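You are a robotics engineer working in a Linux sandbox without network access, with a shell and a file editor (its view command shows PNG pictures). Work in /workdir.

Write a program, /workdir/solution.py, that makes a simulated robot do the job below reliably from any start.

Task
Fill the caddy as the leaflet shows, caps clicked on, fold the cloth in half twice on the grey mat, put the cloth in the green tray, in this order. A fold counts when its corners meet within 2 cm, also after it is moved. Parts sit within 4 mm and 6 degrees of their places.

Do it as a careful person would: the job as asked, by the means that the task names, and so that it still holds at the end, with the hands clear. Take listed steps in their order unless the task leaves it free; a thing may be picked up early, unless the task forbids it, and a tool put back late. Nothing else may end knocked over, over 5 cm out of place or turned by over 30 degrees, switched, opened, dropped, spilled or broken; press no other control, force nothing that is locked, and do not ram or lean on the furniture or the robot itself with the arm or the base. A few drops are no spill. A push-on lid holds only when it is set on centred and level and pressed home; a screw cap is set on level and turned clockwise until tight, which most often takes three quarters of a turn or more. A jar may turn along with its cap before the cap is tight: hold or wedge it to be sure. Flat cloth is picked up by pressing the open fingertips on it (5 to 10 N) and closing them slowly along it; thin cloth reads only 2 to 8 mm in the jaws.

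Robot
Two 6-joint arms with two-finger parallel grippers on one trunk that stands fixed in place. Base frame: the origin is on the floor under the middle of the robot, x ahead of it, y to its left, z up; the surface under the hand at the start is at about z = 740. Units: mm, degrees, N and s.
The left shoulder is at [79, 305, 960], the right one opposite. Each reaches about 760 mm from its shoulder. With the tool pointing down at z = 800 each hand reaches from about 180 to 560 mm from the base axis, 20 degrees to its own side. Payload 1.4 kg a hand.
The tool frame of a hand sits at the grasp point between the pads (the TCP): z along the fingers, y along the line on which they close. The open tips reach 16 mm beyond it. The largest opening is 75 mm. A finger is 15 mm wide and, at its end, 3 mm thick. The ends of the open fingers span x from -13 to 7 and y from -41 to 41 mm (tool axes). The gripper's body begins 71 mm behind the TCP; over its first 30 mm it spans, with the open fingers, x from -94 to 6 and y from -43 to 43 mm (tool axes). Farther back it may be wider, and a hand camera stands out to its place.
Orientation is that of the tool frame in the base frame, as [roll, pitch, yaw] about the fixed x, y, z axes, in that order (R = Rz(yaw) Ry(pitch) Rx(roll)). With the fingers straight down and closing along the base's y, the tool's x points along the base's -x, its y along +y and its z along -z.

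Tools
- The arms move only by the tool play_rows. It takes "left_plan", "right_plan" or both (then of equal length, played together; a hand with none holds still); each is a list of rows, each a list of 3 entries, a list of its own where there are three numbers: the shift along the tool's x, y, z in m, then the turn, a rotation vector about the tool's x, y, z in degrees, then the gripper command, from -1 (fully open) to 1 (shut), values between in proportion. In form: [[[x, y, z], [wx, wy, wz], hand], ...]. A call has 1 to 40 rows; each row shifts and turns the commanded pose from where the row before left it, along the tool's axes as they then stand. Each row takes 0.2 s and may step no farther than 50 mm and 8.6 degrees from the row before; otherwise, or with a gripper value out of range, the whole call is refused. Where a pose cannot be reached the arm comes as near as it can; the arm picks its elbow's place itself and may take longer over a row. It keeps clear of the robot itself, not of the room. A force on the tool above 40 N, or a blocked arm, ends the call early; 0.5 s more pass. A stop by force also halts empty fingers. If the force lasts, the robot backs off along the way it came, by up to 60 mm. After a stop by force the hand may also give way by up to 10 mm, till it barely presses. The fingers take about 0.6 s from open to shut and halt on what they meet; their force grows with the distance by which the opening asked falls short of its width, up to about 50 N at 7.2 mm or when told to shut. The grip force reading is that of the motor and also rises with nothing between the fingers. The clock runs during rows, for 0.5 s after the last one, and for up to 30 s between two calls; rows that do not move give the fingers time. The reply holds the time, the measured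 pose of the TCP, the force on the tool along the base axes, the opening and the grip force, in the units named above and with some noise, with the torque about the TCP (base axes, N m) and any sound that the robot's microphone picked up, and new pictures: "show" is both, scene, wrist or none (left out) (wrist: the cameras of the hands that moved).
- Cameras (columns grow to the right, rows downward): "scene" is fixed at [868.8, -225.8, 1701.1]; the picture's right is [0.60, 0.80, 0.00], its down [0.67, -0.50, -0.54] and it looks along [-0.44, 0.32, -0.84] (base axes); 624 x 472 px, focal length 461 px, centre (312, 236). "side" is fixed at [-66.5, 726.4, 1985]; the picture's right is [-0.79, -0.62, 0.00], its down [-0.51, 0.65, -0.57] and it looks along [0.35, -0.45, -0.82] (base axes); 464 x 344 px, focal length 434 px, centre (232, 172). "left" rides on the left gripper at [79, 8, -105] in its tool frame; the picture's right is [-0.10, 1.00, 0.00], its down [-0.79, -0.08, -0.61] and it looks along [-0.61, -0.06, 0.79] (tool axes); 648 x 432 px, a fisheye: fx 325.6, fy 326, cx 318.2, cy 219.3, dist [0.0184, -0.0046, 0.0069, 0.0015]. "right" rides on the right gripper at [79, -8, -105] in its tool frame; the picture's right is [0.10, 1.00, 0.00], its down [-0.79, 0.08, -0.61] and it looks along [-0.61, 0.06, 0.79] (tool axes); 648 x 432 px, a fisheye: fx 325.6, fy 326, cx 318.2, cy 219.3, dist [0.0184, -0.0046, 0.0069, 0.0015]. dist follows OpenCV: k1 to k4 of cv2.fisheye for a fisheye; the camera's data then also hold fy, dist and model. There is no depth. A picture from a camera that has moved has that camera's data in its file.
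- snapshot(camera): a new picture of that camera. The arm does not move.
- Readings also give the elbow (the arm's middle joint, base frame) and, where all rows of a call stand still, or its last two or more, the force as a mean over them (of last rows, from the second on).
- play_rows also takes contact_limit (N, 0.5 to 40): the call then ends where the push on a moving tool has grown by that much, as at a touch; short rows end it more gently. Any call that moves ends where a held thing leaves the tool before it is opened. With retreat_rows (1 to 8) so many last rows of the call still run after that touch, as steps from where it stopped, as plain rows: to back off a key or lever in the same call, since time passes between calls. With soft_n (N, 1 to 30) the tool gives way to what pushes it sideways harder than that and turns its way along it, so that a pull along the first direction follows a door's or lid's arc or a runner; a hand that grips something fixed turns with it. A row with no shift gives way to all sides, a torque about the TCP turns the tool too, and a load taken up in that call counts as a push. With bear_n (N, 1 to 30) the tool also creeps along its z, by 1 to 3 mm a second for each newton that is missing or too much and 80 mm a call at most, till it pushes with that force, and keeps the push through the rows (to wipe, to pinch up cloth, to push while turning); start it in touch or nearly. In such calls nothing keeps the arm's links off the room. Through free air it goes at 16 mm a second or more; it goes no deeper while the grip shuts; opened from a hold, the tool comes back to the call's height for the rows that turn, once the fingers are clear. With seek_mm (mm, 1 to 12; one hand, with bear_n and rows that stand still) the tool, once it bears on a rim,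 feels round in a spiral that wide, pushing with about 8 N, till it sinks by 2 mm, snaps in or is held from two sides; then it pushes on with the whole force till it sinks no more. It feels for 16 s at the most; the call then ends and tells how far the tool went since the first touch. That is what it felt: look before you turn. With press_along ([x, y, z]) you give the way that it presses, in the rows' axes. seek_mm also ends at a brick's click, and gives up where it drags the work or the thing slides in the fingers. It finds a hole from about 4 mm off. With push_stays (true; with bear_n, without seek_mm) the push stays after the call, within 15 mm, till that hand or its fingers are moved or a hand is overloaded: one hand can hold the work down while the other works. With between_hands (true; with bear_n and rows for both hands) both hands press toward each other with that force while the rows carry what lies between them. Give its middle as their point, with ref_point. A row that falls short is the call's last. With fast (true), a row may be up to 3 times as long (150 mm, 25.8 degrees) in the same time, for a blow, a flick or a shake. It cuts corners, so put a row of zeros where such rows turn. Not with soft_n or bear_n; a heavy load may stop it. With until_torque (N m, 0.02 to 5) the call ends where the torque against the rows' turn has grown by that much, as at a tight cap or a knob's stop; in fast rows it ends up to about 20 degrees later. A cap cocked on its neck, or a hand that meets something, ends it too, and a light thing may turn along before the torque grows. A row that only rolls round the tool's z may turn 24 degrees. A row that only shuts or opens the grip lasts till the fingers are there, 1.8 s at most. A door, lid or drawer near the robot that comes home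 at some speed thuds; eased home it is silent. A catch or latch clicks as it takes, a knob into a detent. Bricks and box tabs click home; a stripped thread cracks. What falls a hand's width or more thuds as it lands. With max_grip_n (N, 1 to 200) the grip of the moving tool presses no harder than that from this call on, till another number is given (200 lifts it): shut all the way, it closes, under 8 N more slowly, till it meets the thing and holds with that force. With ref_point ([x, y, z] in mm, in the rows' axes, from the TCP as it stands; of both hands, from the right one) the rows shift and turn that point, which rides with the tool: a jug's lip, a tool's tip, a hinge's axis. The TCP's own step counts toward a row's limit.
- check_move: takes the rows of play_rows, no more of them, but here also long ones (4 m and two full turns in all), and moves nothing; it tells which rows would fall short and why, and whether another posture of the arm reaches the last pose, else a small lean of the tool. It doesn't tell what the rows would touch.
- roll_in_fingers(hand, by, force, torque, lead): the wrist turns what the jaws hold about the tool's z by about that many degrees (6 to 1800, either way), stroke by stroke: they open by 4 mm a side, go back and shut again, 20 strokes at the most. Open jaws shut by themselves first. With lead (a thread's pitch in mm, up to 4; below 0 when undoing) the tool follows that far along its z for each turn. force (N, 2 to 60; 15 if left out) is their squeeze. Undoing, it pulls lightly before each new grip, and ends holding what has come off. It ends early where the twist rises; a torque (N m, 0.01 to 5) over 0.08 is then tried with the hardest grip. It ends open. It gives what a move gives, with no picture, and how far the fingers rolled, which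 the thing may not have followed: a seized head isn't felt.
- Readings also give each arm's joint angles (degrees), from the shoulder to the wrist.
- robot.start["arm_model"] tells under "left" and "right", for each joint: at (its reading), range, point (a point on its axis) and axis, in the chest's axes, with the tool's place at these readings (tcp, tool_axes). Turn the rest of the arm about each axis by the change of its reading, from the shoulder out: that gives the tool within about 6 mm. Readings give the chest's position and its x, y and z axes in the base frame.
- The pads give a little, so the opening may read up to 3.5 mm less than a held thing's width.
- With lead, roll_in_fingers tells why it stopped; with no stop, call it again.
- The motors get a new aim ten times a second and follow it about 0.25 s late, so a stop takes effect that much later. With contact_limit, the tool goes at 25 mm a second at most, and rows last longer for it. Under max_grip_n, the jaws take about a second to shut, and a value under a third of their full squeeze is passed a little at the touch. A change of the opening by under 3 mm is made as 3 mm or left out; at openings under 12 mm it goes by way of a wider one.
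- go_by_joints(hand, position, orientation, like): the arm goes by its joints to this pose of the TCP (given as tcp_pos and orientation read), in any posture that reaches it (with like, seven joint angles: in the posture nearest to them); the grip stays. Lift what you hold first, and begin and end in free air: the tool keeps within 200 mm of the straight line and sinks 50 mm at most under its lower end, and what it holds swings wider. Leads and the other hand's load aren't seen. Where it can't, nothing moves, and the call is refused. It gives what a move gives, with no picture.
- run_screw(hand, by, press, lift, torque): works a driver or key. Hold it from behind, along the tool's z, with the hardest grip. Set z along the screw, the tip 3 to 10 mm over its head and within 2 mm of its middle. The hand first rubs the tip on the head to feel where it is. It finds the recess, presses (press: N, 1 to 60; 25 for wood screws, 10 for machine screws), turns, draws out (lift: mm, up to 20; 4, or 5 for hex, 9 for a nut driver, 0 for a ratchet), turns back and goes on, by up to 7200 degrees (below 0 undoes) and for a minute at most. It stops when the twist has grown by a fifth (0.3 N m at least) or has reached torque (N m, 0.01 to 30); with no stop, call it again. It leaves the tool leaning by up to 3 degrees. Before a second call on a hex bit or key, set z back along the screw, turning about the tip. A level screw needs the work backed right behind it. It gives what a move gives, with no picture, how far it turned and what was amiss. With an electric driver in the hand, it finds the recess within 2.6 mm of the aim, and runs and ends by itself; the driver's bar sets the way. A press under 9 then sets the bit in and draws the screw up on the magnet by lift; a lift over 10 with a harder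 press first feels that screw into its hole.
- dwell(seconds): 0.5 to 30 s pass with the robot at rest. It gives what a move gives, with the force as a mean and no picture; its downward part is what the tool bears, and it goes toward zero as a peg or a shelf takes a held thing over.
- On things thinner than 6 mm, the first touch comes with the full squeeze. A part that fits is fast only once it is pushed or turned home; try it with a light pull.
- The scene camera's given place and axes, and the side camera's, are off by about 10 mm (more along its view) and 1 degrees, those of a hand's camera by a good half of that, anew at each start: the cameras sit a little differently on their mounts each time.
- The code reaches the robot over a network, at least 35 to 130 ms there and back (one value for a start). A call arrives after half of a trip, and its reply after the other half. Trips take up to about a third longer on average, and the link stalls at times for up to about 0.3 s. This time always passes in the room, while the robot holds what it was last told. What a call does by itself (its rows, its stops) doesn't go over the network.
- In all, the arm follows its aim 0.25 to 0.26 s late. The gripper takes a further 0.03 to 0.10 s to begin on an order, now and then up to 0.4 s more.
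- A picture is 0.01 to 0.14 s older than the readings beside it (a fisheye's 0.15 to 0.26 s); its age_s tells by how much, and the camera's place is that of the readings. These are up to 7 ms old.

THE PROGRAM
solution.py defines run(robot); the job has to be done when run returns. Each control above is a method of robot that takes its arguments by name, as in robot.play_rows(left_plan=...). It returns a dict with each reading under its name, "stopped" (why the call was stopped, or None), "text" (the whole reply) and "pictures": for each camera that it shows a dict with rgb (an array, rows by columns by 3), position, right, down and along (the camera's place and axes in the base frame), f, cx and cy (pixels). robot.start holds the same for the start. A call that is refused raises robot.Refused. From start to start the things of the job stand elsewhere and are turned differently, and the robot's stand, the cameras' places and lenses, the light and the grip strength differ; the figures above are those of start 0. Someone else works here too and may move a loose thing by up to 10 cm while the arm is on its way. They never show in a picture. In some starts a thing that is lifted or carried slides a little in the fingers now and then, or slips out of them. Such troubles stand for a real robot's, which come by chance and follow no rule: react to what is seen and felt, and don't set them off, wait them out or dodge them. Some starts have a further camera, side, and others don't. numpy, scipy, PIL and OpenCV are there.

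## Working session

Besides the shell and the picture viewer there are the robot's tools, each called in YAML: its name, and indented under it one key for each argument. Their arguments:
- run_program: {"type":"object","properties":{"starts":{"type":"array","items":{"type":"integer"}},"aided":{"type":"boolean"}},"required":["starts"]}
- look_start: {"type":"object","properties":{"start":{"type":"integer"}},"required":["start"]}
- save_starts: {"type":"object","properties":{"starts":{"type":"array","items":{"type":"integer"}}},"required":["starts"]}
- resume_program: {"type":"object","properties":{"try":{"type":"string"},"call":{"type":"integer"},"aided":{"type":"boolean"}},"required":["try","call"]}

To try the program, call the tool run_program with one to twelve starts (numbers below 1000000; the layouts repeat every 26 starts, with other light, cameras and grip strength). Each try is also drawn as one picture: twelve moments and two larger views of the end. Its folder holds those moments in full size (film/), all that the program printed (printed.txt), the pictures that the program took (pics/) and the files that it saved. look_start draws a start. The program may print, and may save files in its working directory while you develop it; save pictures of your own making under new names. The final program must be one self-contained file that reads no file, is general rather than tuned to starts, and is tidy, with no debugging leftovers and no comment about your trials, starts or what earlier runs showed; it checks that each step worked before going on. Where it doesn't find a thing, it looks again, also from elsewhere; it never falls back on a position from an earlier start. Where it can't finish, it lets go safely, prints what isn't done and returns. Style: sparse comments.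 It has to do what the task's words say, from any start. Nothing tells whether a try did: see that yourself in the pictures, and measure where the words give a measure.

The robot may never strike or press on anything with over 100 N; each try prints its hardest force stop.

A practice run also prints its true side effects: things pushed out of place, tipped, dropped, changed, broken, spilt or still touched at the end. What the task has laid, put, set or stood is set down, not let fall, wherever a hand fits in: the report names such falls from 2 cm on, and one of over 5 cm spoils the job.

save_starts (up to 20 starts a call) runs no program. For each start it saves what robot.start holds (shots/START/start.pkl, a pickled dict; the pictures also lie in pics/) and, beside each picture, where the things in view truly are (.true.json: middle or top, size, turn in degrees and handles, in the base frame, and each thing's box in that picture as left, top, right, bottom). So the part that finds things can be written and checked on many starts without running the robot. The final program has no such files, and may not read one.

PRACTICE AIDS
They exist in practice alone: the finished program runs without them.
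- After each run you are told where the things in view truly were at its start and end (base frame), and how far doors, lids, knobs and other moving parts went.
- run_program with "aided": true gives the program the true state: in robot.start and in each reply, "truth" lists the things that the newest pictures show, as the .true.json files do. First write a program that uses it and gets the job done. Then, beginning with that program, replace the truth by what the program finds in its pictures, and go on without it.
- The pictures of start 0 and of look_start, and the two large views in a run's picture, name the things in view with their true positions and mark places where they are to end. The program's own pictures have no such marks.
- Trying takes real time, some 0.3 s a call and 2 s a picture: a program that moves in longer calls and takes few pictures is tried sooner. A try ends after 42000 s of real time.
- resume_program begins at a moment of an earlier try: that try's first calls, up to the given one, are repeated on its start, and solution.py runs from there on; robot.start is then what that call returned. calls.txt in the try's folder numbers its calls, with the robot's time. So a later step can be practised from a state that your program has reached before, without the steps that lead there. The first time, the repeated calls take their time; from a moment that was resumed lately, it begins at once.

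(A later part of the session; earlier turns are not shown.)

```bash
cd /workdir && cat > t80.py <<'E'
# fold-2 picks: depth, tips in jaws at laid (rel. finger), first 'above'
import glob,re,sys,numpy as np
rows=[]
def uv(l):
    P=[np.array(p.split(','),float) for p in l.split('|')[1:4]]
    return np.array([(round((p[0]-p[1])*.707),round((p[0]+p[1])*.707),int(p[2])) for p in P])
for d in glob.glob('runs/1[4-9][0-9]_start*'):
    r=int(d[5:8])
    if not int(sys.argv[1])<=r<=int(sys.argv[2]): continue
    t=open(d+'/out.txt',errors='ignore').read();i=t.find('\nFOLD_ONCE')
    if i<0: continue
    t=t[i:];F=np.array(t.split('|')[1].split(','),float)
    a=re.search(r'\nabove .*SPREAD.*',t);l=re.search(r'\nlaid\d+ .*SPREAD.*',t)
    if not a or not l: continue
    t=t[:a.start()];P=re.findall(r'pinch (\w)\w+ tilt (\d+) z (\S+) (\S+) -> (\S+) inner slid (\S+) opening (\S+)',t);I=re.search(r'inset (\S+) (\S+)',t);f=re.search(r'@c3 laid f\S+,(\S+)',t)
    if not f: continue
    L=uv(l[0]);A=uv(a[0]);p=P[-1];dep=np.hypot(float(I[1]),float(I[2]))
    rows.append((dep,'%s%s n%d in%s,%s F%d sl%.0f op%s lz%d,%d >%s|%s'%(d[5:].replace('_start','/'),p[0],len(P),I[1][1:],I[2],round((F[0]+F[1])*.707),float(p[5]),p[6],L[0,2]-int(f[1]),L[2,2]-int(f[1]),'%d,%d'%tuple(A[0,:2]),'%d,%d,%d'%tuple(A[2]))))
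print('\n'.join('%.0f %s'%r for r in sorted(rows)))
E
python3 t80.py 146 154
```

```text
33 150/0l n1 in22,24 F-2 sl-1 op2.3 lz16,6 >-12,2|-11,-1,5
34 153/20r n1 in30,15 F-4 sl-2 op2.6 lz13,7 >-17,-6|-25,-9,7
34 154/45l n1 in24,24 F-8 sl-2 op3.0 lz18,4 >2,-11|-9,-1,8
34 150/18l n1 in25,23 F-11 sl-0 op3.3 lz11,-3 >1,4|-13,-2,17
34 154/32l n1 in23,25 F-4 sl0 op2.9 lz17,10 >13,-1|5,4,5
34 153/22l n1 in21,27 F-1 sl0 op3.1 lz10,0 >25,-2|14,7,6
35 150/2l n1 in24,25 F-11 sl-0 op2.9 lz4,0 >-12,-1|-13,-4,6
35 151/3l n1 in24,25 F-10 sl0 op2.8 lz6,3 >-11,-1|-22,-1,9
35 154/41l n1 in25,24 F-13 sl-1 op2.2 lz6,6 >0,-3|-2,-2,6
35 154/47l n1 in24,25 F-11 sl-0 op2.8 lz2,4 >4,4|-1,4,9
35 153/15l n1 in23,26 F-2 sl0 op2.6 lz15,3 >11,1|0,6,15
35 151/15l n1 in25,25 F-2 sl-0 op2.9 lz14,4 >2,-12|-13,4,6
35 151/22l n1 in25,25 F-6 sl0 op2.7 lz5,3 >15,8|5,-2,8
35 154/35l n1 in25,25 F-10 sl1 op3.2 lz24,-2 >16,12|-4,-4,16
35 154/43l n1 in24,26 F-11 sl-0 op1.9 lz3,7 >2,2|-19,2,5
35 154/51l n1 in24,26 F-11 sl1 op2.2 lz5,4 >6,-1|-5,5,5
35 153/3l n1 in23,27 F-10 sl-0 op3.1 lz9,4 >8,-1|-2,-2,6
35 154/44l n1 in23,27 F-11 sl1 op3.5 lz14,0 >22,1|7,4,16
36 150/12l n1 in26,25 F-11 sl-0 op2.0 lz3,2 >-8,-2|-8,-3,7
36 150/14l n1 in25,26 F-11 sl0 op2.8 lz4,-1 >-12,2|-21,4,8
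36 150/4l n1 in26,25 F-8 sl0 op2.5 lz12,-2 >-1,1|-18,-1,17
36 153/14l n1 in26,25 F-10 sl1 op2.8 lz5,4 >4,0|-16,4,5
36 151/23r n1 in23,28 F21 sl3 op2.6 lz28,1 >8,22|-24,-11,19
37 150/3l n1 in27,25 F-12 sl1 op3.4 lz4,-2 >-16,0|-14,-1,9
37 151/24r n1 in29,23 F-10 sl-2 op2.4 lz15,6 >-8,-2|-16,-1,9
37 153/24r n1 in29,23 F-9 sl2 op2.0 lz5,2 >-6,1|-18,-1,7
37 151/14l n1 in27,26 F-9 sl1 op3.0 lz4,3 >1,9|-24,1,9
37 151/5r n1 in26,27 F-11 sl2 op2.1 lz2,0 >-15,-1|-26,2,8
39 153/18l n1 in25,30 F-8 sl3 op3.3 lz17,-2 >5,-1|-6,1,17
39 154/50r n1 in32,23 F-10 sl2 op3.2 lz17,-1 >-4,-1|-7,4,16
41 150/24r n1 in34,23 F-1 sl1 op2.4 lz17,-2 >-19,-16|-17,-8,20
45 151/4l n2 in31,32 F-9 sl-2 op2.5 lz27,5 >6,4|-25,13,12
45 151/0l n2 in32,32 F10 sl-1 op2.1 lz23,11 >-6,21|-17,-16,6
45 151/18l n2 in29,35 F-11 sl-0 op3.3 lz16,-3 >4,2|-11,5,14
46 153/23r n2 in28,36 F-4 sl0 op3.8 lz36,-1 >4,-15|-11,0,8
46 151/1r n2 in35,30 F-11 sl-6 op3.2 lz21,7 >2,1|-23,-16,7
```

```bash
cd /workdir && cat > t81.py <<'E'
# t81.py RUN/S ... : c0|c3 in the finger frame (inward, lateral, up) per call in fold 2
import sys,glob,re,off,os,numpy as np
G={'__name__':'x'};exec(open('solution.py').read(),G);globals().update({k:v for k,v in G.items() if k[0]!='_'})
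import glob
for a in sys.argv[1:]:
    r,S=a.split('/');d=f'runs/{r}_start{S}';t=open(d+'/out.txt',errors='ignore').read();t=t[t.find('\nFOLD_ONCE'):]
    B=undump(glob.glob(d+'/ck_*fold-once*')[0]);R={n:x for n,_,_,x in off.load(d+'/log.pkl')}
    n1=int(re.search(r'\nlaid\d+ +(\d+)',t)[1]);m=re.findall(r'\nend (\w+) +(\d+)',t[:t.find('\nlaid')])[-1];arm=B[m[0]];n0=int(m[1])
    M=[x for x in R[0]['truth'] if x['name']=='grey mat'][0]['top'];X=B['mat']*flat(M[0],M[1],MAT).inv();o=[];last=None
    for n in range(n0+3,n1+3):
        C=[x for x in R[n].get('truth') or [] if x['name']=='cloth']
        if not C: continue
        C=X.carry(np.array(C[0]['own_corners'],float));arm.read(R[n]);T=arm.tool();L=(T*Pose(TIP)).inv().carry(C[[0,3]])
        s='w%.0f '%arm.opening+'|'.join('%.0f,%.0f,%.0f'%(p[1],p[0],-p[2]) for p in L)
        if L[1,2]<6 and (last is None or np.abs(L-last).max()>1.5): o.append(s);last=L
    print(a,'; '.join(o))
E
python3 t81.py 154/43 154/41 154/47 154/51 154/44 154/35 154/32 154/45 154/50
```

```text
154/43 w41 5,-2,3|14,1,-1; w41 7,-1,6|17,2,1; w2 3,2,5|3,2,10; w2 2,1,4|2,-0,9; w2 5,-1,3|4,2,9; w2 -0,-2,4|1,-0,9; w42 -9,2,-20|7,1,-3; w42 7,0,-9|27,-2,2
154/41 w41 2,1,2|15,2,0; w41 4,3,3|17,2,1; w2 2,2,7|2,1,7; w2 1,3,7|1,1,7; w2 0,1,6|1,-0,7; w42 -6,4,-11|8,5,-4; w42 10,-0,-9|16,2,-5
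154/47 w41 4,2,4|14,2,-0; w41 6,1,7|16,2,1; w3 2,3,6|3,1,8; w3 -1,1,4|0,-0,6; w3 1,2,3|2,0,6; w3 3,-2,3|4,-0,6; w3 1,-3,4|2,-2,5; w42 -14,2,-7|1,2,-1; w42 3,-4,-10|8,-4,-4
154/51 w41 2,2,2|12,5,0; w41 3,3,4|14,4,1; w2 1,3,7|2,3,6; w2 1,3,6|1,4,5; w2 -0,-1,6|0,1,5; w2 0,-1,8|0,2,5; w2 -0,2,8|1,4,6; w2 2,2,7|1,5,5; w42 -17,11,-3|6,-4,5; w42 2,10,-14|17,-0,-4
154/44 w41 4,3,9|15,6,1; w41 6,2,9|16,6,1; w4 2,-3,18|3,6,1; w3 1,-3,18|1,5,1; w3 1,-3,16|3,7,-0; w3 -1,-6,17|-0,7,1; w3 0,-9,17|1,5,-1; w3 -0,-6,16|1,8,0; w42 -13,12,-31|3,5,3; w42 -14,9,-32|2,2,1
154/35 w41 3,-3,13|12,3,-3; w41 7,-2,13|16,4,-1; w3 3,-4,24|4,1,-2; w3 2,-2,24|2,5,-3; w3 -4,-9,23|-3,1,-5; w3 1,-9,27|2,2,-2; w3 1,-6,28|1,5,-1; w3 1,-8,27|1,2,-1; w42 -19,-13,13|13,2,6; w42 -4,-17,-23|14,-1,3
154/32 w41 10,1,4|13,4,-0; w40 10,1,7|15,4,0; w3 2,-9,18|2,-1,11; w3 -0,-9,17|0,-1,10; w3 1,-8,17|2,-0,11; w3 1,-13,17|1,-3,11; w3 1,-11,18|1,0,10; w42 -14,-1,5|8,-11,2; w42 -8,-4,-7|9,-9,-3
154/45 w41 5,6,2|15,2,1; w41 7,5,3|16,2,1; w3 2,-3,19|3,1,5; w3 -1,-6,18|-0,-1,4; w3 0,-4,17|1,0,3; w3 4,-8,16|5,-1,3; w3 2,-10,17|1,-2,3; w42 -9,5,-2|8,-0,-3; w42 -1,5,-1|13,1,-1
154/50 w41 4,-4,2|14,-3,-6; w41 11,-3,2|21,-1,-5; w41 7,-5,3|16,-3,-1; w3 2,2,18|3,-8,0; w3 0,4,16|1,-6,-2; w3 0,3,18|1,-4,-1; w3 1,3,18|2,-4,-0; w42 -16,-6,-6|15,-8,7; w42 7,-6,-4|20,-9,9
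```

```bash
cd /workdir && cat > t82.py <<'E'
# t82.py LO HI: c0 relative to c3 (out, lat, up) just before the fold-2 pinch, pin depth, tips after, c3 z at first above
import sys,glob,re,off,os,numpy as np
G={'__name__':'x'};exec(open('solution.py').read(),G);globals().update({k:v for k,v in G.items() if k[0]!='_'})
import glob
rows=[]
for d in glob.glob('runs/1[4-9][0-9]_start*'):
  if not int(sys.argv[1])<=int(d[5:8])<=int(sys.argv[2]): continue
  try:
    t=open(d+'/out.txt',errors='ignore').read();t=t[t.index('\nFOLD_ONCE'):]
    B=undump(glob.glob(d+'/ck_*fold-once*')[0]);R={n:x for n,_,_,x in off.load(d+'/log.pkl')}
    m=re.search(r'\nend (\w+) +(\d+)',t);arm=B[m[1]];n=int(m[2]);p=re.search(r'pinch \w+ tilt (\d+) z (\S+) (\S+)',t)
    a=re.search(r'\nabove .*SPREAD.*',t);z=a[0].split('|')[3].split(',')[2] if a else '?';k=len(re.findall('pinch',t[:a.start() if a else None]))
    M=[x for x in R[0]['truth'] if x['name']=='grey mat'][0]['top'];X=B['mat']*flat(M[0],M[1],MAT).inv()
    while R[n][arm.side+'_grip_width']>20: n+=1
    def L(n):
        C=X.carry(np.array([x for x in R[n]['truth'] if x['name']=='cloth'][0]['own_corners'],float));arm.read(R[n]);T=arm.tool();o=unit(level(T.R[:,1],0))
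        return (C[[0,3]]-(T*Pose(TIP)).p)@np.array([o,np.cross(UP,o),UP]).T,T,arm.opening
    (A,T,w),(C,T2,_)=L(n-1),L(n)
    rows.append(((A[0]-A[1])[2],'%s%s c0 %.0f,%.0f,%.0f pin%.0f,%.0f p%.0f l%.0f z%s > %.0f,%.0f %s'%(d[5:].replace('_start','/'),arm.side[0],*(A[0]-A[1]),A[1,0]+w/2,A[1,1],np.degrees(T.R[2,0]),-np.degrees(T2.R[2,1]),p[2],C[0,2],C[1,2],'MISS' if k>1 else 'H' if z!='?' and int(z)>13 else '')))
  except Exception as e: pass
print('\n'.join(r for _,r in sorted(rows)))
E
python3 t82.py 146 154
```

```text
152/38l c0 -23,9,0 pin26,-8 p-20 l0 z-0.5 > 0,-2 
146/12l c0 -11,-2,2 pin34,5 p0 l9 z0.1 > 1,0 MISS
146/4l c0 -6,-21,2 pin35,2 p1 l9 z-0.8 > 11,1 MISS
146/5r c0 -14,4,2 pin35,2 p-0 l9 z-0.1 > 3,-1 MISS
148/0l c0 -6,-7,2 pin37,5 p0 l8 z-0.3 > 17,6 
148/15l c0 -10,-12,2 pin36,5 p0 l8 z-0.2 > 14,7 
148/2l c0 -13,-0,2 pin36,3 p1 l8 z-0.1 > 2,1 
149/22r c0 -4,-7,2 pin42,-2 p20 l8 z-1.0 > 16,-4 MISS
150/14l c0 -10,-3,2 pin36,3 p1 l8 z-0.3 > 2,1 
150/2l c0 -12,-5,2 pin35,4 p1 l9 z0.2 > 1,0 
151/15l c0 -3,5,2 pin36,2 p1 l9 z-0.2 > 17,6 
151/1r c0 -11,1,2 pin53,-12 p-2 l8 z1.5 > 0,3 MISS
151/5r c0 -12,-0,2 pin36,-1 p-0 l9 z-0.1 > 3,2 
152/40r c0 -0,4,2 pin22,-7 p-20 l-0 z-1.4 > 1,0 H
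153/0l c0 -6,-3,2 pin36,3 p1 l9 z-0.2 > 9,6 
153/15l c0 -1,3,2 pin35,3 p0 l8 z-0.3 > 18,4 H
153/20r c0 -2,-10,2 pin34,-1 p6 l8 z-0.9 > 13,8 
153/24r c0 -10,-4,2 pin34,1 p6 l8 z0.3 > 5,2 
154/45l c0 -9,3,2 pin37,2 p1 l9 z-0.7 > 19,5 
147/13l c0 -11,-2,3 pin39,3 p1 l9 z0.2 > 9,8 
148/22r c0 -8,-8,3 pin36,-0 p25 l8 z-0.8 > 3,-1 
149/15l c0 -7,-11,3 pin43,1 p0 l9 z-0.1 > 20,1 H
149/2l c0 -10,-4,3 pin44,5 p1 l9 z-0.1 > 17,14 
150/22r c0 -7,-7,3 pin33,1 p26 l7 z-0.7 > 13,-4 
150/24r c0 -5,1,3 pin37,-0 p0 l9 z-0.1 > 17,-0 H
151/18l c0 -10,-3,3 pin36,3 p-8 l9 z-0.8 > 8,1 MISS
154/41l c0 -13,0,3 pin38,2 p0 l8 z-0.2 > 7,7 
147/10l c0 -11,-3,4 pin37,3 p0 l9 z0.1 > 5,3 
147/3l c0 -11,-3,4 pin37,4 p0 l8 z-0.8 > 5,4 
148/5r c0 -12,-4,4 pin35,-0 p-0 l9 z0.1 > 6,6 
150/0l c0 -2,2,4 pin33,4 p1 l8 z-0.5 > 17,7 
150/12l c0 -11,-2,4 pin37,2 p1 l8 z-0.1 > 5,5 
150/18l c0 -10,-7,4 pin36,3 p-12 l9 z-0.9 > 13,-0 H
150/3l c0 -10,-4,4 pin37,3 p1 l8 z-0.2 > 4,-1 
150/4l c0 -10,-5,4 pin37,3 p6 l8 z-0.8 > 11,-1 H
151/14l c0 -10,-3,4 pin37,4 p1 l9 z-0.2 > 6,6 
151/3l c0 -11,-1,4 pin35,4 p0 l8 z-0.3 > 7,6 
151/4l c0 -10,-4,4 pin34,5 p4 l8 z-1.0 > 9,-0 MISS
152/4l c0 17,57,4 pin25,-8 p-20 l-12 z-1.4 > 8,-0 
153/18l c0 -10,-2,4 pin38,8 p-8 l6 z-0.6 > 19,-0 H
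153/4l c0 -11,-1,4 pin36,3 p1 l9 z-1.2 > 6,6 
154/50r c0 -9,-1,4 pin38,-3 p3 l9 z1.1 > 17,-1 H
154/51l c0 -11,-2,4 pin35,4 p0 l8 z-0.5 > 7,6 
146/0l c0 -4,-4,5 pin35,7 p1 l8 z-0.6 > 18,-1 MISS
147/11l c0 -10,-3,5 pin35,3 p1 l9 z0.1 > 6,5 
147/12l c0 -8,-3,5 pin36,4 p0 l9 z0.2 > 4,6 
147/14l c0 -10,-4,5 pin37,8 p0 l8 z0.1 > 17,11 
147/8l c0 -11,-1,5 pin35,3 p1 l8 z-0.3 > 5,7 
148/13l c0 -11,-2,5 pin38,4 p0 l9 z0.0 > 16,12 
148/18l c0 -11,-2,5 pin38,3 p-11 l9 z-1.0 > 12,-1 H
148/4l c0 -9,-3,5 pin37,1 p1 l9 z-1.1 > 8,-0 H
149/13l c0 -11,-2,5 pin43,4 p0 l9 z-0.4 > 19,14 
149/20r c0 -2,-7,5 pin30,12 p-0 l8 z-1.1 > 9,9 
149/23r c0 4,-14,5 pin38,3 p-15 l8 z-0.6 > 14,-1 H
151/24r c0 -7,-2,5 pin39,2 p3 l7 z0.8 > 16,6 
153/14l c0 -11,-1,5 pin37,2 p1 l9 z-0.4 > 7,5 
153/3l c0 -10,-2,5 pin37,4 p1 l8 z-0.0 > 11,6 
154/43l c0 -10,-3,5 pin37,2 p0 l9 z-0.4 > 4,9 
154/46r c0 29,-30,5 pin32,-3 p6 l8 z0.5 > 11,-1 
146/3l c0 -9,-4,6 pin37,4 p1 l8 z-0.3 > 8,6 MISS
149/24r c0 -8,-3,6 pin42,1 p-0 l9 z0.6 > 18,16 
152/22l c0 2,34,6 pin24,-7 p-20 l1 z-0.6 > 2,-1 
154/47l c0 -10,-1,6 pin36,2 p1 l9 z-0.6 > 5,7 
149/0l c0 -4,1,7 pin45,2 p1 l8 z-0.7 > 21,-0 H
151/22l c0 -8,-3,7 pin37,1 p-5 l8 z-0.7 > 9,8 
151/23r c0 16,-34,7 pin31,7 p-12 l7 z0.6 > 30,1 H
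154/32l c0 -5,-4,7 pin35,4 p1 l8 z0.6 > 18,11 
146/14l c0 -8,-7,8 pin37,3 p1 l8 z-0.2 > 15,1 MISS
152/13l c0 -81,-25,8 pin103,22 p-20 l-0 z-1.1 > 6,-0 
153/22l c0 -3,-4,8 pin36,7 p-6 l8 z0.2 > 19,3 
152/14l c0 -1,5,9 pin23,-2 p-20 l-0 z-0.8 > 3,-1 
152/24r c0 -3,3,9 pin23,2 p-20 l-11 z-0.2 > 5,-3 
152/30l c0 1,6,9 pin19,-4 p-34 l0 z-0.6 > -0,-1 
154/44l c0 -10,-3,9 pin37,6 p-8 l9 z-0.6 > 18,-0 H
147/1r c0 -8,-7,10 pin32,5 p-14 l9 z-0.5 > 13,-2 MISS
149/4l c0 -9,-5,10 pin43,3 p7 l8 z-0.9 > 19,6 
151/0l c0 8,-29,10 pin35,9 p0 l9 z-0.4 > 16,-1 MISS
153/23r c0 -1,7,10 pin36,8 p-17 l9 z-0.3 > 16,-3 MISS
149/18l c0 -13,-4,11 pin44,3 p-11 l9 z-1.2 > 22,-1 H
152/29l c0 -2,6,11 pin22,1 p-31 l-12 z-0.6 > 2,-4 
152/3l c0 -2,6,12 pin25,-1 p-31 l-0 z-0.6 > 3,-3 
149/1r c0 1,-7,13 pin37,7 p-20 l8 z-2.5 > 26,-2 H
152/12l c0 -5,23,13 pin22,-8 p-20 l0 z0.3 > 13,-2 
154/35l c0 -8,-6,15 pin36,4 p-0 l8 z2.1 > 23,-3 H
148/23r c0 -11,-7,18 pin31,3 p-23 l7 z0.1 > 19,9 
```

```bash
cd /workdir && cat > f3.sh <<'E'
#!/bin/bash
# f3.sh RUN starts... : stow log in (u,v,z)
R=$1; shift
python3 - $R "$@" <<'PY'
import sys,re,numpy as np
for s in sys.argv[2:]:
    t=open(f'runs/{sys.argv[1]}_start{s}/out.txt',errors='ignore').read();t=t[t.find('\nFOLD_AGAIN'):];o=[];last=''
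    for l in t.split('\n')[1:]:
        l=re.sub(r' +',' ',l).strip();w=l.split(' ')[0]
        if 'SPREAD' in l:
            P=[np.array(p.split(','),float) for p in l.split('|')[1:4]]
            x='|'.join('%d,%d,%d'%(round((p[0]-p[1])*.707),round((p[0]+p[1])*.707),p[2]) for p in P)
            if x!=last: o.append(w[:6]+' '+x)
            last=x
        elif w in('pinch','height','c23','drape','STUCK','tips'): o.append(re.sub(r'\.(?=[ \]])|inner |pinch right ','',l))
    print(s,'; '.join(o))
PY
E
chmod +x f3.sh; ./f3.sh 154 32 35 43 47 51 45; ./cv.sh 4 '154_start32/v_*aslant*' '154_start35/v_*aslant*' '154_start43/v_*aslant*' '154_start47/v_*aslant*' '154_start32/s_*stow*' '154_start35/s_*stow*'  '154_start43/s_*stow*' '154_start47/s_*stow*'
```

```text
32 FOLD_A 13,-1,3|-4,8,2|5,4,5; tilt 27 z 0.9 -0.7 -> 1.2 slid -46.7 opening 3.4; grippe 3,1,29|-4,-1,-1|-1,-1,24; lifted -7,0,28|-5,-1,-2|-9,-2,23; drape skew -9 tilt 39; down -5,1,29|-4,-1,-1|-6,-1,24; freed 6,-3,34|-4,8,8|7,8,32
35 FOLD_A 16,11,0|-13,3,2|-9,-12,15; tilt 26 z 1.4 -0.2 -> -1.1 slid -33.8 opening 5.3; grippe 22,1,-3|-4,0,0|-8,-2,17; lifted 21,1,4|-4,0,-1|-14,-1,13; drape skew -3 tilt 45; down 21,3,3|-4,1,-2|-13,-1,13; freed 20,-3,4|-6,1,6|0,-6,35; STOW 20,-4,4|-4,3,5|-1,-4,33
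43 FOLD_A 4,3,2|-8,-4,2|-1,1,4; tilt 26 z -0.4 -0.8 -> -1.3 slid -26.8 opening 2.7; grippe 3,0,11|-8,1,1|-4,1,12; lifted -1,0,11|-8,0,-1|-7,0,11; drape skew -8 tilt 39; down -1,1,12|-8,-1,0|-6,0,12; freed 2,8,18|-4,-1,6|-4,12,18; height 16 [ 1 7 19 19]; c23 [5 6] outmost [6 7] top [-3 12] [-3 12]; STOW 0,7,18|-2,-4,5|-6,11,15
47 FOLD_A 4,4,5|-9,2,2|-1,4,9; tilt 26 z -0.5 -1.8 -> -1.4 slid -27.2 opening 2.8; grippe 1,-1,16|-6,-1,1|-5,1,5; lifted -4,-1,17|-6,-1,0|-6,1,4; drape skew -9 tilt 39; down -2,1,16|-6,-1,0|-6,0,3; freed 6,18,17|-6,-6,13|-1,16,19; height 26 [12 25 29 31]; patted 7,11,3|-1,-13,0|1,11,3; height 15 [ 7 7 10 10]; c23 [12 6] outmost [12 7] top [ 2 11] [ 1 12]; STOW -1,14,17|0,-6,9|-6,13,18
51 FOLD_A 7,-1,3|-6,-3,2|-3,3,5; tilt 26 z -0.5 -1.2 -> -0.9 slid -28.6 opening 3.4; grippe 6,-1,11|-11,1,0|-6,1,5; lifted 2,-1,12|-11,1,-4|-8,1,2; drape skew -4 tilt 39; down 3,-1,12|-11,-1,-3|-8,1,3; freed 6,6,13|-6,2,2|-3,14,9; height 22 [10 12 23 19]; patted 8,10,2|-1,-4,0|1,18,1; height 7 [4 4 6 5]; c23 [11 9] outmost [11 8] top [-0 16] [ 1 18]; STOW 8,12,2|-1,-4,1|-1,19,1
45 FOLD_A 3,-14,3|-2,19,7|-6,2,8; grippe 2,-1,6|-5,1,1|-11,2,19; lifted 0,0,7|-6,0,0|-16,2,15; drape skew -7 tilt 39; down 1,0,5|-5,-1,-1|-14,1,15; freed -1,-1,13|-5,2,13|-14,7,21; height 16 [ 1 14 14 22]; c23 [ 2 -0] outmost [ 2 -0] top [-19 5] [-14 8]; above 8,-12,2|-4,1,14|-3,1,17; c23 [ 1 -1] outmost [15 -8] top [-24 -23] [-2 2]; above 13,-1,1|3,0,2|1,22,7; c23 [ 1 -1] outmost [15 -1] top [ 2 20] [ 1 22]; above 9,-9,0|3,0,2|-2,11,10; c23 [ 1 -1] outmost [ 9 -8] top [-4 10] [-2 10]; STOW 11,-6,0|3,0,2|-6,10,9
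```

View /workdir/tmp/a.png

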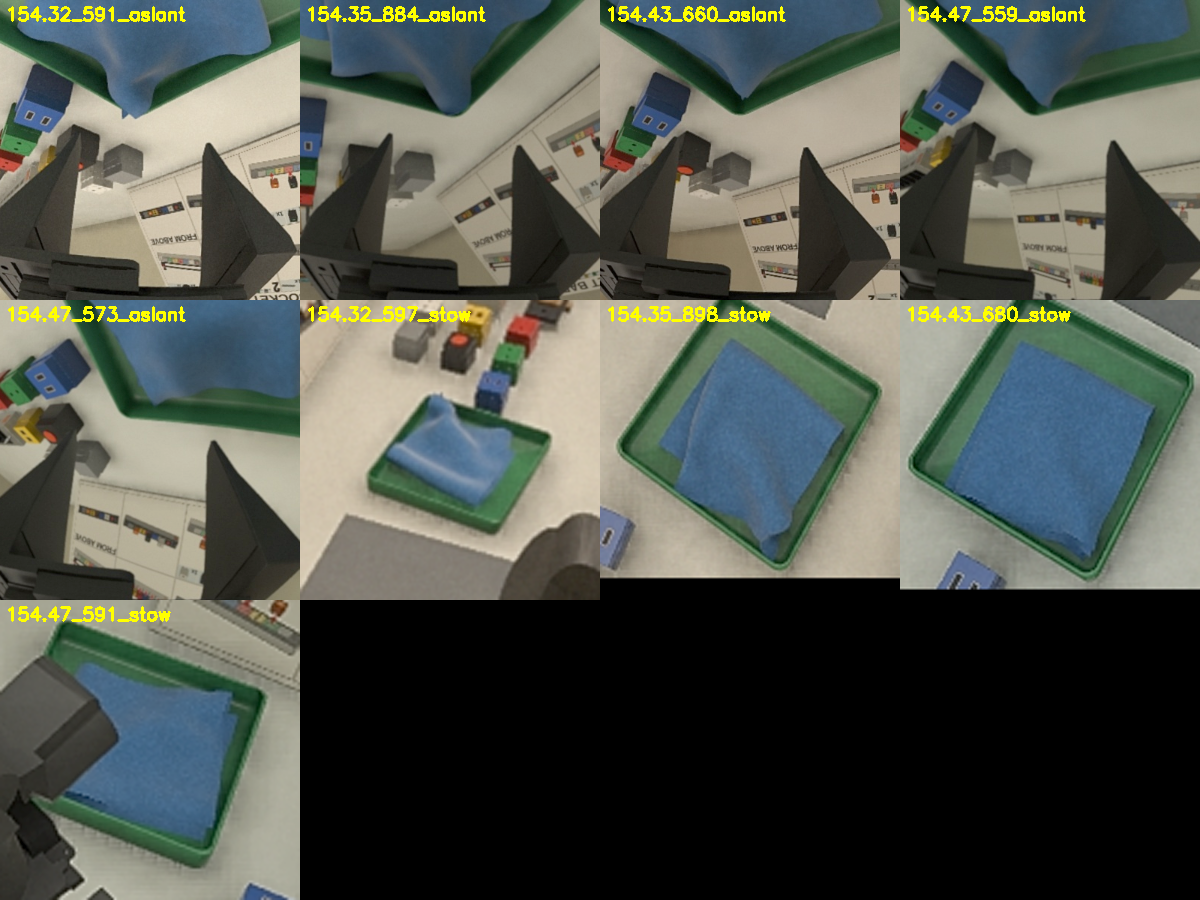

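```bash
cd /workdir && PYTHONPATH=. python3 - <<'E'
from ed import *
f='src/m_cloth.py'
sub(f,"K('d', (8, 11, 14, 17))","K('d', (6, 9, 12, 16))")
sub(f,"spot = corner - (depth + np.clip((outmost - corner) @ out / 3 - 1, 0, 4)) * out","spot = corner - depth * out")
E
cat > dev/sl2.py <<'E'
_scoop = Pincher.scoop
def _slow(self, arm, tool, way, layers):
    if layers == 1: return _scoop(self, arm, tool, way, layers)
    def note():
        cv2.imwrite('w_%03d_%02d.jpg' % (self.robot.n, arm.opening), self.look(arm).rgb[..., ::-1]); C = self.corners()[[0, 3]] - pin
        log('%', '%.0f' % arm.opening, '|'.join('%.0f,%.0f' % (-c @ way, c[2]) for c in C))
    self.touch(arm, tool, PRESS[layers] @ np.array([way, -UP]))
    self.fingers(arm, way)
    widths, tool = np.r_[np.linspace(arm.opening, 13, 5), 7, 0], arm.tool()
    pin = self.tip(arm) + way * arm.opening / 2
    drops = [self.ground(pin) + THICK[layers] - self.ground(pin - (width - 6 * (width < widths[0])) * way) for width in widths]
    leans = np.degrees(drops / np.maximum(widths, 16) - drops[0] / widths[0])
    tools = Pose(pin - np.outer(widths / 2, way), turn(np.outer(leans, np.cross(way, UP))) @ tool.R) * Pose(-TIP)
    orders = arm.order + arm.joints(tools) - arm.joints(tool); note()
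    for o, w in zip(orders[1:], widths[1:]):
        with suppress(Slipped): self.play({arm: [o] * 3}, [arm.grip] + [jaw(w)] * 2)
        note()
    self.fingers(arm, way)
    return self.clinch(arm)
Pincher.scoop = _slow
E
./var.sh none "[dict(steps=['fold_once','fold_again'],combs=((14,0),),slides=0,deep=(d,)) for d in (35,35,27,22)]" dbg cdbg sl2 cgo; ls tmp/cal | tr '\n' ' '
```

```text
0.pkl 1.pkl 12.pkl 13.pkl 14.pkl 15.pkl 18.pkl 2.pkl 20.pkl 22.pkl 23.pkl 24.pkl 29.pkl 3.pkl 30.pkl 38.pkl 4.pkl 40.pkl 5.pkl 6.pkl 
```

run_program:
  starts: [3,14,18,4,10,13,12,8]
  aided: true

```text
start 3: the program ran to its end; ended at 179 s after 84 calls; force stops 0; side effects: none; picture: runs/155_start3/film.png
truly, at the start (base frame, mm): marker caddy middle [557.0, 248.0, 763.0], turned -171.0 degrees; black marker middle [373.0, 397.0, 755.0], turned -90.0 degrees; blue marker middle [373.0, 485.0, 755.0], turned -90.0 degrees; red marker middle [373.0, 355.0, 755.0], turned -90.0 degrees; green marker middle [373.0, 441.0, 755.0], turned -90.0 degrees; board eraser middle [669.0, 444.0, 755.0], turned 115.0 degrees; board spray bottle middle [512.0, 400.0, 798.0], turned -144.0 degrees; black marker cap middle [531.0, 483.0, 750.0], turned 92.0 degrees; blue marker cap middle [363.0, 272.0, 750.0], turned -70.0 degrees; red marker cap middle [464.0, 522.0, 750.0], turned -166.0 degrees; green marker cap middle [273.0, 469.0, 750.0], turned 80.0 degrees; cloth middle [473.0, -29.0, 744.0], its own corners [[293.0, 92.0, 743.0], [351.0, -208.0, 743.0], [652.0, -145.0, 743.0], [598.0, 139.0, 743.0]], 99% lying open; grey mat top [484.0, -5.0, 742.0], turned -90.0 degrees; tray top [680.0, -327.0, 744.0], turned -90.0 degrees
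truly, at the end (base frame, mm): marker caddy middle [557.0, 248.0, 763.0], turned -171.0 degrees; black marker middle [373.0, 397.0, 755.0], turned -90.0 degrees; blue marker middle [373.0, 485.0, 755.0], turned -90.0 degrees; red marker middle [373.0, 355.0, 755.0], turned -90.0 degrees; green marker middle [373.0, 441.0, 755.0], turned -90.0 degrees; board eraser middle [669.0, 444.0, 755.0], turned 115.0 degrees; board spray bottle middle [512.0, 400.0, 798.0], turned -144.0 degrees; blue marker cap middle [363.0, 272.0, 750.0], turned -70.0 degrees; green marker cap middle [273.0, 469.0, 750.0], turned 80.0 degrees; cloth middle [409.0, -10.0, 744.0], its own corners [[465.0, 138.0, 759.0], [486.0, -154.0, 745.0], [490.0, -159.0, 743.0], [468.0, 143.0, 743.0]], 52% lying open; grey mat top [484.0, -5.0, 742.0], turned -90.0 degrees; tray top [680.0, -327.0, 744.0], turned -90.0 degrees; leaflet middle [841.0, 159.0, 873.0], turned -94.0 degrees
calls 84 real 355

start 14: the program ran to its end; ended at 196 s after 85 calls; force stops 0; side effects: none; picture: runs/155_start14/film.png
truly, at the start (base frame, mm): marker caddy middle [522.0, 297.0, 763.0], turned -86.0 degrees; black marker middle [373.0, 347.0, 755.0], turned -90.0 degrees; blue marker middle [373.0, 435.0, 755.0], turned -90.0 degrees; red marker middle [373.0, 305.0, 755.0], turned -90.0 degrees; green marker middle [373.0, 391.0, 755.0], turned -90.0 degrees; board eraser middle [652.0, 215.0, 755.0], turned -85.0 degrees; board spray bottle middle [535.0, 440.0, 798.0], turned 80.0 degrees; black marker cap middle [367.0, 246.0, 750.0], turned -37.0 degrees; blue marker cap middle [290.0, 194.0, 750.0], turned 41.0 degrees; red marker cap middle [377.0, 160.0, 750.0],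 turned 153.0 degrees; green marker cap middle [428.0, 218.0, 750.0], turned -153.0 degrees; cloth middle [520.0, -78.0, 744.0], its own corners [[362.0, 70.0, 743.0], [370.0, -235.0, 743.0], [678.0, -221.0, 743.0], [671.0, 67.0, 743.0]], 99% lying open; grey mat top [484.0, -55.0, 742.0], turned -90.0 degrees; tray top [715.0, -398.0, 744.0], turned -92.0 degrees
truly, at the end (base frame, mm): marker caddy middle [522.0, 297.0, 763.0], turned -86.0 degrees; black marker middle [373.0, 347.0, 755.0], turned -90.0 degrees; blue marker middle [373.0, 435.0, 755.0], turned -90.0 degrees; red marker middle [373.0, 305.0, 755.0], turned -90.0 degrees; green marker middle [373.0, 391.0, 755.0], turned -90.0 degrees; board eraser middle [652.0, 215.0, 755.0], turned -85.0 degrees; board spray bottle middle [535.0, 440.0, 798.0], turned 80.0 degrees; black marker cap middle [367.0, 246.0, 750.0], turned -37.0 degrees; blue marker cap middle [290.0, 194.0, 750.0], turned 41.0 degrees; red marker cap middle [377.0, 160.0, 750.0], turned 153.0 degrees; green marker cap middle [428.0, 218.0, 750.0], turned -153.0 degrees; cloth middle [406.0, -29.0, 744.0], its own corners [[476.0, 115.0, 749.0], [466.0, -180.0, 753.0], [475.0, -183.0, 743.0], [478.0, 122.0, 743.0]], 53% lying open; grey mat top [484.0, -55.0, 742.0], turned -90.0 degrees; tray top [715.0, -398.0, 744.0], turned -92.0 degrees; leaflet middle [867.0, 168.0, 873.0], turned -85.0 degrees
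calls 85 real 405

start 18: the program ran to its end; ended at 291 s after 137 calls; force stops 0; side effects: none; picture: runs/155_start18/film.png
truly, at the start (base frame, mm): marker caddy middle [691.0, 256.0, 763.0], turned 2.0 degrees; black marker middle [473.0, 397.0, 755.0], turned -90.0 degrees; blue marker middle [473.0, 485.0, 755.0], turned -90.0 degrees; red marker middle [473.0, 355.0, 755.0], turned -90.0 degrees; green marker middle [473.0, 441.0, 755.0], turned -90.0 degrees; board eraser middle [718.0, 420.0, 755.0], turned 51.0 degrees; board spray bottle middle [516.0, 222.0, 798.0], turned 91.0 degrees; black marker cap middle [392.0, 222.0, 750.0], turned -145.0 degrees; blue marker cap middle [440.0, 222.0, 750.0], turned -79.0 degrees; red marker cap middle [358.0, 466.0, 750.0], turned -42.0 degrees; green marker cap middle [533.0, 302.0, 750.0], turned -52.0 degrees; cloth middle [584.0, -5.0, 744.0], its own corners [[413.0, 127.0, 743.0], [450.0, -176.0, 743.0], [755.0, -132.0, 743.0], [720.0, 153.0, 743.0]], 99% lying open; grey mat top [584.0, -5.0, 742.0], turned -90.0 degrees; tray top [759.0, -339.0, 744.0], turned -96.0 degrees
truly, at the end (base frame, mm): marker caddy middle [691.0, 256.0, 763.0], turned 2.0 degrees; black marker middle [473.0, 397.0, 755.0], turned -90.0 degrees; blue marker middle [473.0, 485.0, 755.0], turned -90.0 degrees; red marker middle [473.0, 355.0, 755.0], turned -90.0 degrees; green marker middle [473.0, 441.0, 755.0], turned -90.0 degrees; board eraser middle [718.0, 420.0, 755.0], turned 51.0 degrees; board spray bottle middle [752.0, 237.0, 804.0], turned 90.0 degrees; black marker cap middle [392.0, 222.0, 750.0], turned -145.0 degrees; blue marker cap middle [440.0, 222.0, 750.0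], turned -79.0 degrees; red marker cap middle [358.0, 466.0, 750.0], turned -42.0 degrees; green marker cap middle [533.0, 302.0, 750.0], turned -52.0 degrees; cloth middle [473.0, -63.0, 748.0], its own corners [[536.0, -140.0, 747.0], [539.0, -139.0, 746.0], [538.0, -137.0, 743.0], [533.0, -128.0, 761.0]], 26% lying open; grey mat top [584.0, -5.0, 742.0], turned -90.0 degrees; tray top [759.0, -339.0, 744.0], turned -96.0 degrees
calls 137 real 478

start 4: the program ran to its end; ended at 304 s after 139 calls; force stops 0; side effects: none; picture: runs/155_start4/film.png
truly, at the start (base frame, mm): marker caddy middle [601.0, 348.0, 763.0], turned 131.0 degrees; black marker middle [373.0, 447.0, 755.0], turned -90.0 degrees; blue marker middle [373.0, 535.0, 755.0], turned -90.0 degrees; red marker middle [373.0, 405.0, 755.0], turned -90.0 degrees; green marker middle [373.0, 491.0, 755.0], turned -90.0 degrees; board eraser middle [580.0, 525.0, 755.0], turned 60.0 degrees; board spray bottle middle [388.0, 284.0, 798.0], turned -156.0 degrees; black marker cap middle [320.0, 331.0, 750.0], turned -85.0 degrees; blue marker cap middle [431.0, 357.0, 750.0], turned -128.0 degrees; red marker cap middle [476.0, 251.0, 751.0], turned 85.0 degrees; green marker cap middle [487.0, 554.0, 750.0], turned 136.0 degrees; cloth middle [511.0, 55.0, 744.0], its own corners [[341.0, 189.0, 743.0], [376.0, -115.0, 743.0], [681.0, -74.0, 743.0], [648.0, 213.0, 743.0]], 99% lying open; grey mat top [484.0, 45.0, 742.0], turned -90.0 degrees; tray top [662.0, -274.0, 744.0], turned -88.0 degrees
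truly, at the end (base frame, mm): marker caddy middle [601.0, 348.0, 763.0], turned 131.0 degrees; black marker middle [373.0, 447.0, 755.0], turned -90.0 degrees; blue marker middle [373.0, 535.0, 755.0], turned -90.0 degrees; red marker middle [373.0, 405.0, 755.0], turned -90.0 degrees; green marker middle [373.0, 491.0, 755.0], turned -90.0 degrees; board eraser middle [580.0, 525.0, 755.0], turned 60.0 degrees; board spray bottle middle [574.0, 407.0, 804.0], turned -101.0 degrees; black marker cap middle [320.0, 331.0, 750.0], turned -85.0 degrees; blue marker cap middle [431.0, 357.0, 750.0], turned -128.0 degrees; red marker cap middle [476.0, 251.0, 751.0], turned 85.0 degrees; green marker cap middle [487.0, 554.0, 750.0], turned 136.0 degrees; cloth middle [411.0, -30.0, 749.0], its own corners [[486.0, -98.0, 749.0], [481.0, -91.0, 746.0], [482.0, -98.0, 743.0], [472.0, -90.0, 760.0]], 26% lying open; grey mat top [484.0, 45.0, 742.0], turned -90.0 degrees; tray top [662.0, -274.0, 744.0], turned -88.0 degrees
calls 139 real 531

start 10: the program ran to its end; ended at 387 s after 198 calls; force stops 0; side effects: none; picture: runs/155_start10/film.png
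truly, at the start (base frame, mm): marker caddy middle [579.0, 254.0, 763.0], turned -179.0 degrees; black marker middle [373.0, 397.0, 755.0], turned -90.0 degrees; blue marker middle [373.0, 485.0, 755.0], turned -90.0 degrees; red marker middle [373.0, 355.0, 755.0], turned -90.0 degrees; green marker middle [373.0, 441.0, 755.0], turned -90.0 degrees; board eraser middle [529.0, 449.0, 755.0], turned -17.0 degrees; board spray bottle middle [423.0, 208.0, 798.0], turned -63.0 degrees; black marker cap middle [666.0, 360.0, 750.0], turned -51.0 degrees; blue marker cap middle [280.0, 279.0, 750.0], turned -36.0 degrees; red marker cap middle [370.0, 283.0, 750.0], turned -145.0 degrees; green marker cap middle [334.0, 205.0, 750.0], turned -9.0 degrees; cloth middle [518.0, -1.0, 744.0], its own corners [[345.0, 129.0, 743.0], [386.0, -174.0, 743.0], [691.0, -126.0, 741.0], [652.0, 160.0, 743.0]], 99% lying open; grey mat top [484.0, -5.0, 742.0], turned -90.0 degrees; tray top [676.0, -319.0, 744.0], turned -76.0 degrees
truly, at the end (base frame, mm): marker caddy middle [579.0, 254.0, 763.0], turned -179.0 degrees; black marker middle [373.0, 397.0, 755.0], turned -90.0 degrees; blue marker middle [373.0, 485.0, 755.0], turned -90.0 degrees; red marker middle [373.0, 355.0, 755.0], turned -90.0 degrees; green marker middle [373.0, 441.0, 755.0], turned -90.0 degrees; board eraser middle [529.0, 449.0, 755.0], turned -17.0 degrees; board spray bottle middle [518.0, 272.0, 804.0], turned -64.0 degrees; black marker cap middle [666.0, 360.0, 750.0], turned -51.0 degrees; blue marker cap middle [280.0, 279.0, 750.0], turned -36.0 degrees; red marker cap middle [370.0, 283.0, 750.0], turned -145.0 degrees; green marker cap middle [334.0, 205.0, 750.0], turned -9.0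 degrees; cloth middle [401.0, -12.0, 744.0], its own corners [[477.0, 130.0, 745.0], [454.0, -164.0, 753.0], [465.0, -168.0, 743.0], [481.0, 135.0, 743.0]], 52% lying open; grey mat top [484.0, -5.0, 742.0], turned -90.0 degrees; tray top [676.0, -319.0, 744.0], turned -76.0 degrees; leaflet middle [839.0, 230.0, 873.0], turned -99.0 degrees
calls 198 real 500

start 13: the program ran to its end; ended at 291 s after 145 calls; force stops 0; side effects: none; picture: runs/155_start13/film.png
truly, at the start (base frame, mm): marker caddy middle [539.0, 350.0, 763.0], turned -90.0 degrees; black marker middle [373.0, 447.0, 755.0], turned -90.0 degrees; blue marker middle [373.0, 535.0, 755.0], turned -90.0 degrees; red marker middle [373.0, 405.0, 755.0], turned -90.0 degrees; green marker middle [373.0, 491.0, 755.0], turned -90.0 degrees; board eraser middle [590.0, 506.0, 755.0], turned 178.0 degrees; board spray bottle middle [324.0, 269.0, 798.0], turned -22.0 degrees; black marker cap middle [297.0, 352.0, 750.0], turned -135.0 degrees; blue marker cap middle [408.0, 255.0, 750.0], turned 131.0 degrees; red marker cap middle [680.0, 458.0, 750.0], turned -103.0 degrees; green marker cap middle [641.0, 355.0, 750.0], turned -53.0 degrees; cloth middle [471.0, 13.0, 744.0], its own corners [[302.0, 149.0, 743.0], [333.0, -155.0, 743.0], [639.0, -118.0, 743.0], [610.0, 169.0, 743.0]], 99% lying open; grey mat top [484.0, 45.0, 742.0], turned -90.0 degrees; tray top [588.0, -255.0, 744.0], turned -91.0 degrees
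truly, at the end (base frame, mm): marker caddy middle [539.0, 350.0, 763.0], turned -90.0 degrees; black marker middle [373.0, 447.0, 755.0], turned -90.0 degrees; blue marker middle [373.0, 535.0, 755.0], turned -90.0 degrees; red marker middle [373.0, 405.0, 755.0], turned -90.0 degrees; green marker middle [373.0, 491.0, 755.0], turned -90.0 degrees; board eraser middle [590.0, 506.0, 755.0], turned 178.0 degrees; board spray bottle middle [519.0, 289.0, 804.0], turned -87.0 degrees; black marker cap middle [297.0, 352.0, 750.0], turned -135.0 degrees; blue marker cap middle [408.0, 255.0, 750.0], turned 131.0 degrees; red marker cap middle [680.0, 458.0, 750.0], turned -103.0 degrees; green marker cap middle [641.0, 355.0, 750.0], turned -53.0 degrees; cloth middle [416.0, -34.0, 747.0], its own corners [[495.0, -103.0, 744.0], [487.0, -91.0, 743.0], [481.0, -96.0, 743.0], [494.0, -99.0, 750.0]], 28% lying open; grey mat top [484.0, 45.0, 742.0], turned -90.0 degrees; tray top [588.0, -255.0, 744.0], turned -91.0 degrees
calls 145 real 489

start 12: the program ran to its end; ended at 278 s after 142 calls; force stops 0; side effects: none; picture: runs/155_start12/film.png
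truly, at the start (base frame, mm): marker caddy middle [571.0, 362.0, 763.0], turned -6.0 degrees; black marker middle [423.0, 497.0, 755.0], turned -90.0 degrees; blue marker middle [423.0, 585.0, 755.0], turned -90.0 degrees; red marker middle [423.0, 455.0, 755.0], turned -90.0 degrees; green marker middle [423.0, 541.0, 755.0], turned -90.0 degrees; board eraser middle [563.0, 501.0, 755.0], turned -7.0 degrees; board spray bottle middle [325.0, 233.0, 798.0], turned 72.0 degrees; black marker cap middle [327.0, 352.0, 750.0], turned 163.0 degrees; blue marker cap middle [429.0, 307.0, 750.0], turned -158.0 degrees; red marker cap middle [325.0, 452.0, 750.0], turned -124.0 degrees; green marker cap middle [723.0, 469.0, 750.0], turned -174.0 degrees; cloth middle [534.0, 95.0, 744.0], its own corners [[363.0, 227.0, 743.0], [400.0, -76.0, 743.0], [705.0, -32.0, 743.0], [670.0, 253.0, 743.0]], 99% lying open; grey mat top [534.0, 95.0, 742.0], turned -90.0 degrees; tray top [695.0, -223.0, 744.0], turned -107.0 degrees
truly, at the end (base frame, mm): marker caddy middle [571.0, 362.0, 763.0], turned -6.0 degrees; black marker middle [423.0, 497.0, 755.0], turned -90.0 degrees; blue marker middle [423.0, 585.0, 755.0], turned -90.0 degrees; red marker middle [423.0, 455.0, 755.0], turned -90.0 degrees; green marker middle [423.0, 541.0, 755.0], turned -90.0 degrees; board eraser middle [563.0, 501.0, 755.0], turned -7.0 degrees; board spray bottle middle [628.0, 336.0, 804.0], turned 26.0 degrees; black marker cap middle [327.0, 352.0, 750.0], turned 163.0 degrees; blue marker cap middle [429.0, 307.0, 750.0], turned -158.0 degrees; red marker cap middle [325.0, 452.0, 750.0], turned -124.0 degrees; green marker cap middle [723.0, 469.0, 750.0], turned -174.0 degrees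; cloth middle [449.0, 7.0, 749.0], its own corners [[525.0, -63.0, 744.0], [525.0, -49.0, 745.0], [516.0, -61.0, 743.0], [514.0, -57.0, 749.0]], 26% lying open; grey mat top [534.0, 95.0, 742.0], turned -90.0 degrees; tray top [695.0, -223.0, 744.0], turned -107.0 degrees
calls 142 real 466

start 8: the program ran to its end; ended at 350 s after 176 calls; force stops 0; side effects: none; picture: runs/155_start8/film.png
truly, at the start (base frame, mm): marker caddy middle [509.0, 365.0, 763.0], turned -87.0 degrees; black marker middle [373.0, 447.0, 755.0], turned -90.0 degrees; blue marker middle [373.0, 535.0, 755.0], turned -90.0 degrees; red marker middle [373.0, 405.0, 755.0], turned -90.0 degrees; green marker middle [373.0, 491.0, 755.0], turned -90.0 degrees; board eraser middle [637.0, 502.0, 755.0], turned -116.0 degrees; board spray bottle middle [415.0, 343.0, 798.0], turned -106.0 degrees; black marker cap middle [613.0, 318.0, 750.0], turned 94.0 degrees; blue marker cap middle [420.0, 271.0, 750.0], turned -88.0 degrees; red marker cap middle [431.0, 579.0, 750.0], turned -26.0 degrees; green marker cap middle [342.0, 284.0, 750.0], turned -119.0 degrees; cloth middle [509.0, 49.0, 744.0], its own corners [[362.0, 208.0, 743.0], [348.0, -97.0, 743.0], [656.0, -105.0, 743.0], [670.0, 183.0, 743.0]], 98% lying open; grey mat top [484.0, 45.0, 742.0], turned -90.0 degrees; tray top [582.0, -289.0, 744.0], turned -89.0 degrees
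truly, at the end (base frame, mm): marker caddy middle [509.0, 365.0, 763.0], turned -87.0 degrees; black marker middle [373.0, 447.0, 755.0], turned -90.0 degrees; blue marker middle [373.0, 535.0, 755.0], turned -90.0 degrees; red marker middle [373.0, 405.0, 755.0], turned -90.0 degrees; green marker middle [373.0, 491.0, 755.0], turned -90.0 degrees; board eraser middle [637.0, 502.0, 755.0], turned -116.0 degrees; board spray bottle middle [415.0, 343.0, 798.0], turned -106.0 degrees; black marker cap middle [613.0, 318.0, 750.0], turned 94.0 degrees; blue marker cap middle [420.0, 271.0, 750.0], turned -88.0 degrees; red marker cap middle [431.0, 579.0, 750.0], turned -26.0 degrees; green marker cap middle [342.0, 284.0, 750.0], turned -119.0 degrees; cloth middle [408.0, -32.0, 748.0], its own corners [[468.0, -105.0, 746.0], [474.0, -114.0, 753.0], [478.0, -114.0, 743.0], [465.0, -87.0, 749.0]], 28% lying open; grey mat top [484.0, 45.0, 742.0], turned -90.0 degrees; tray top [582.0, -289.0, 744.0], turned -89.0 degrees
calls 176 real 491
```

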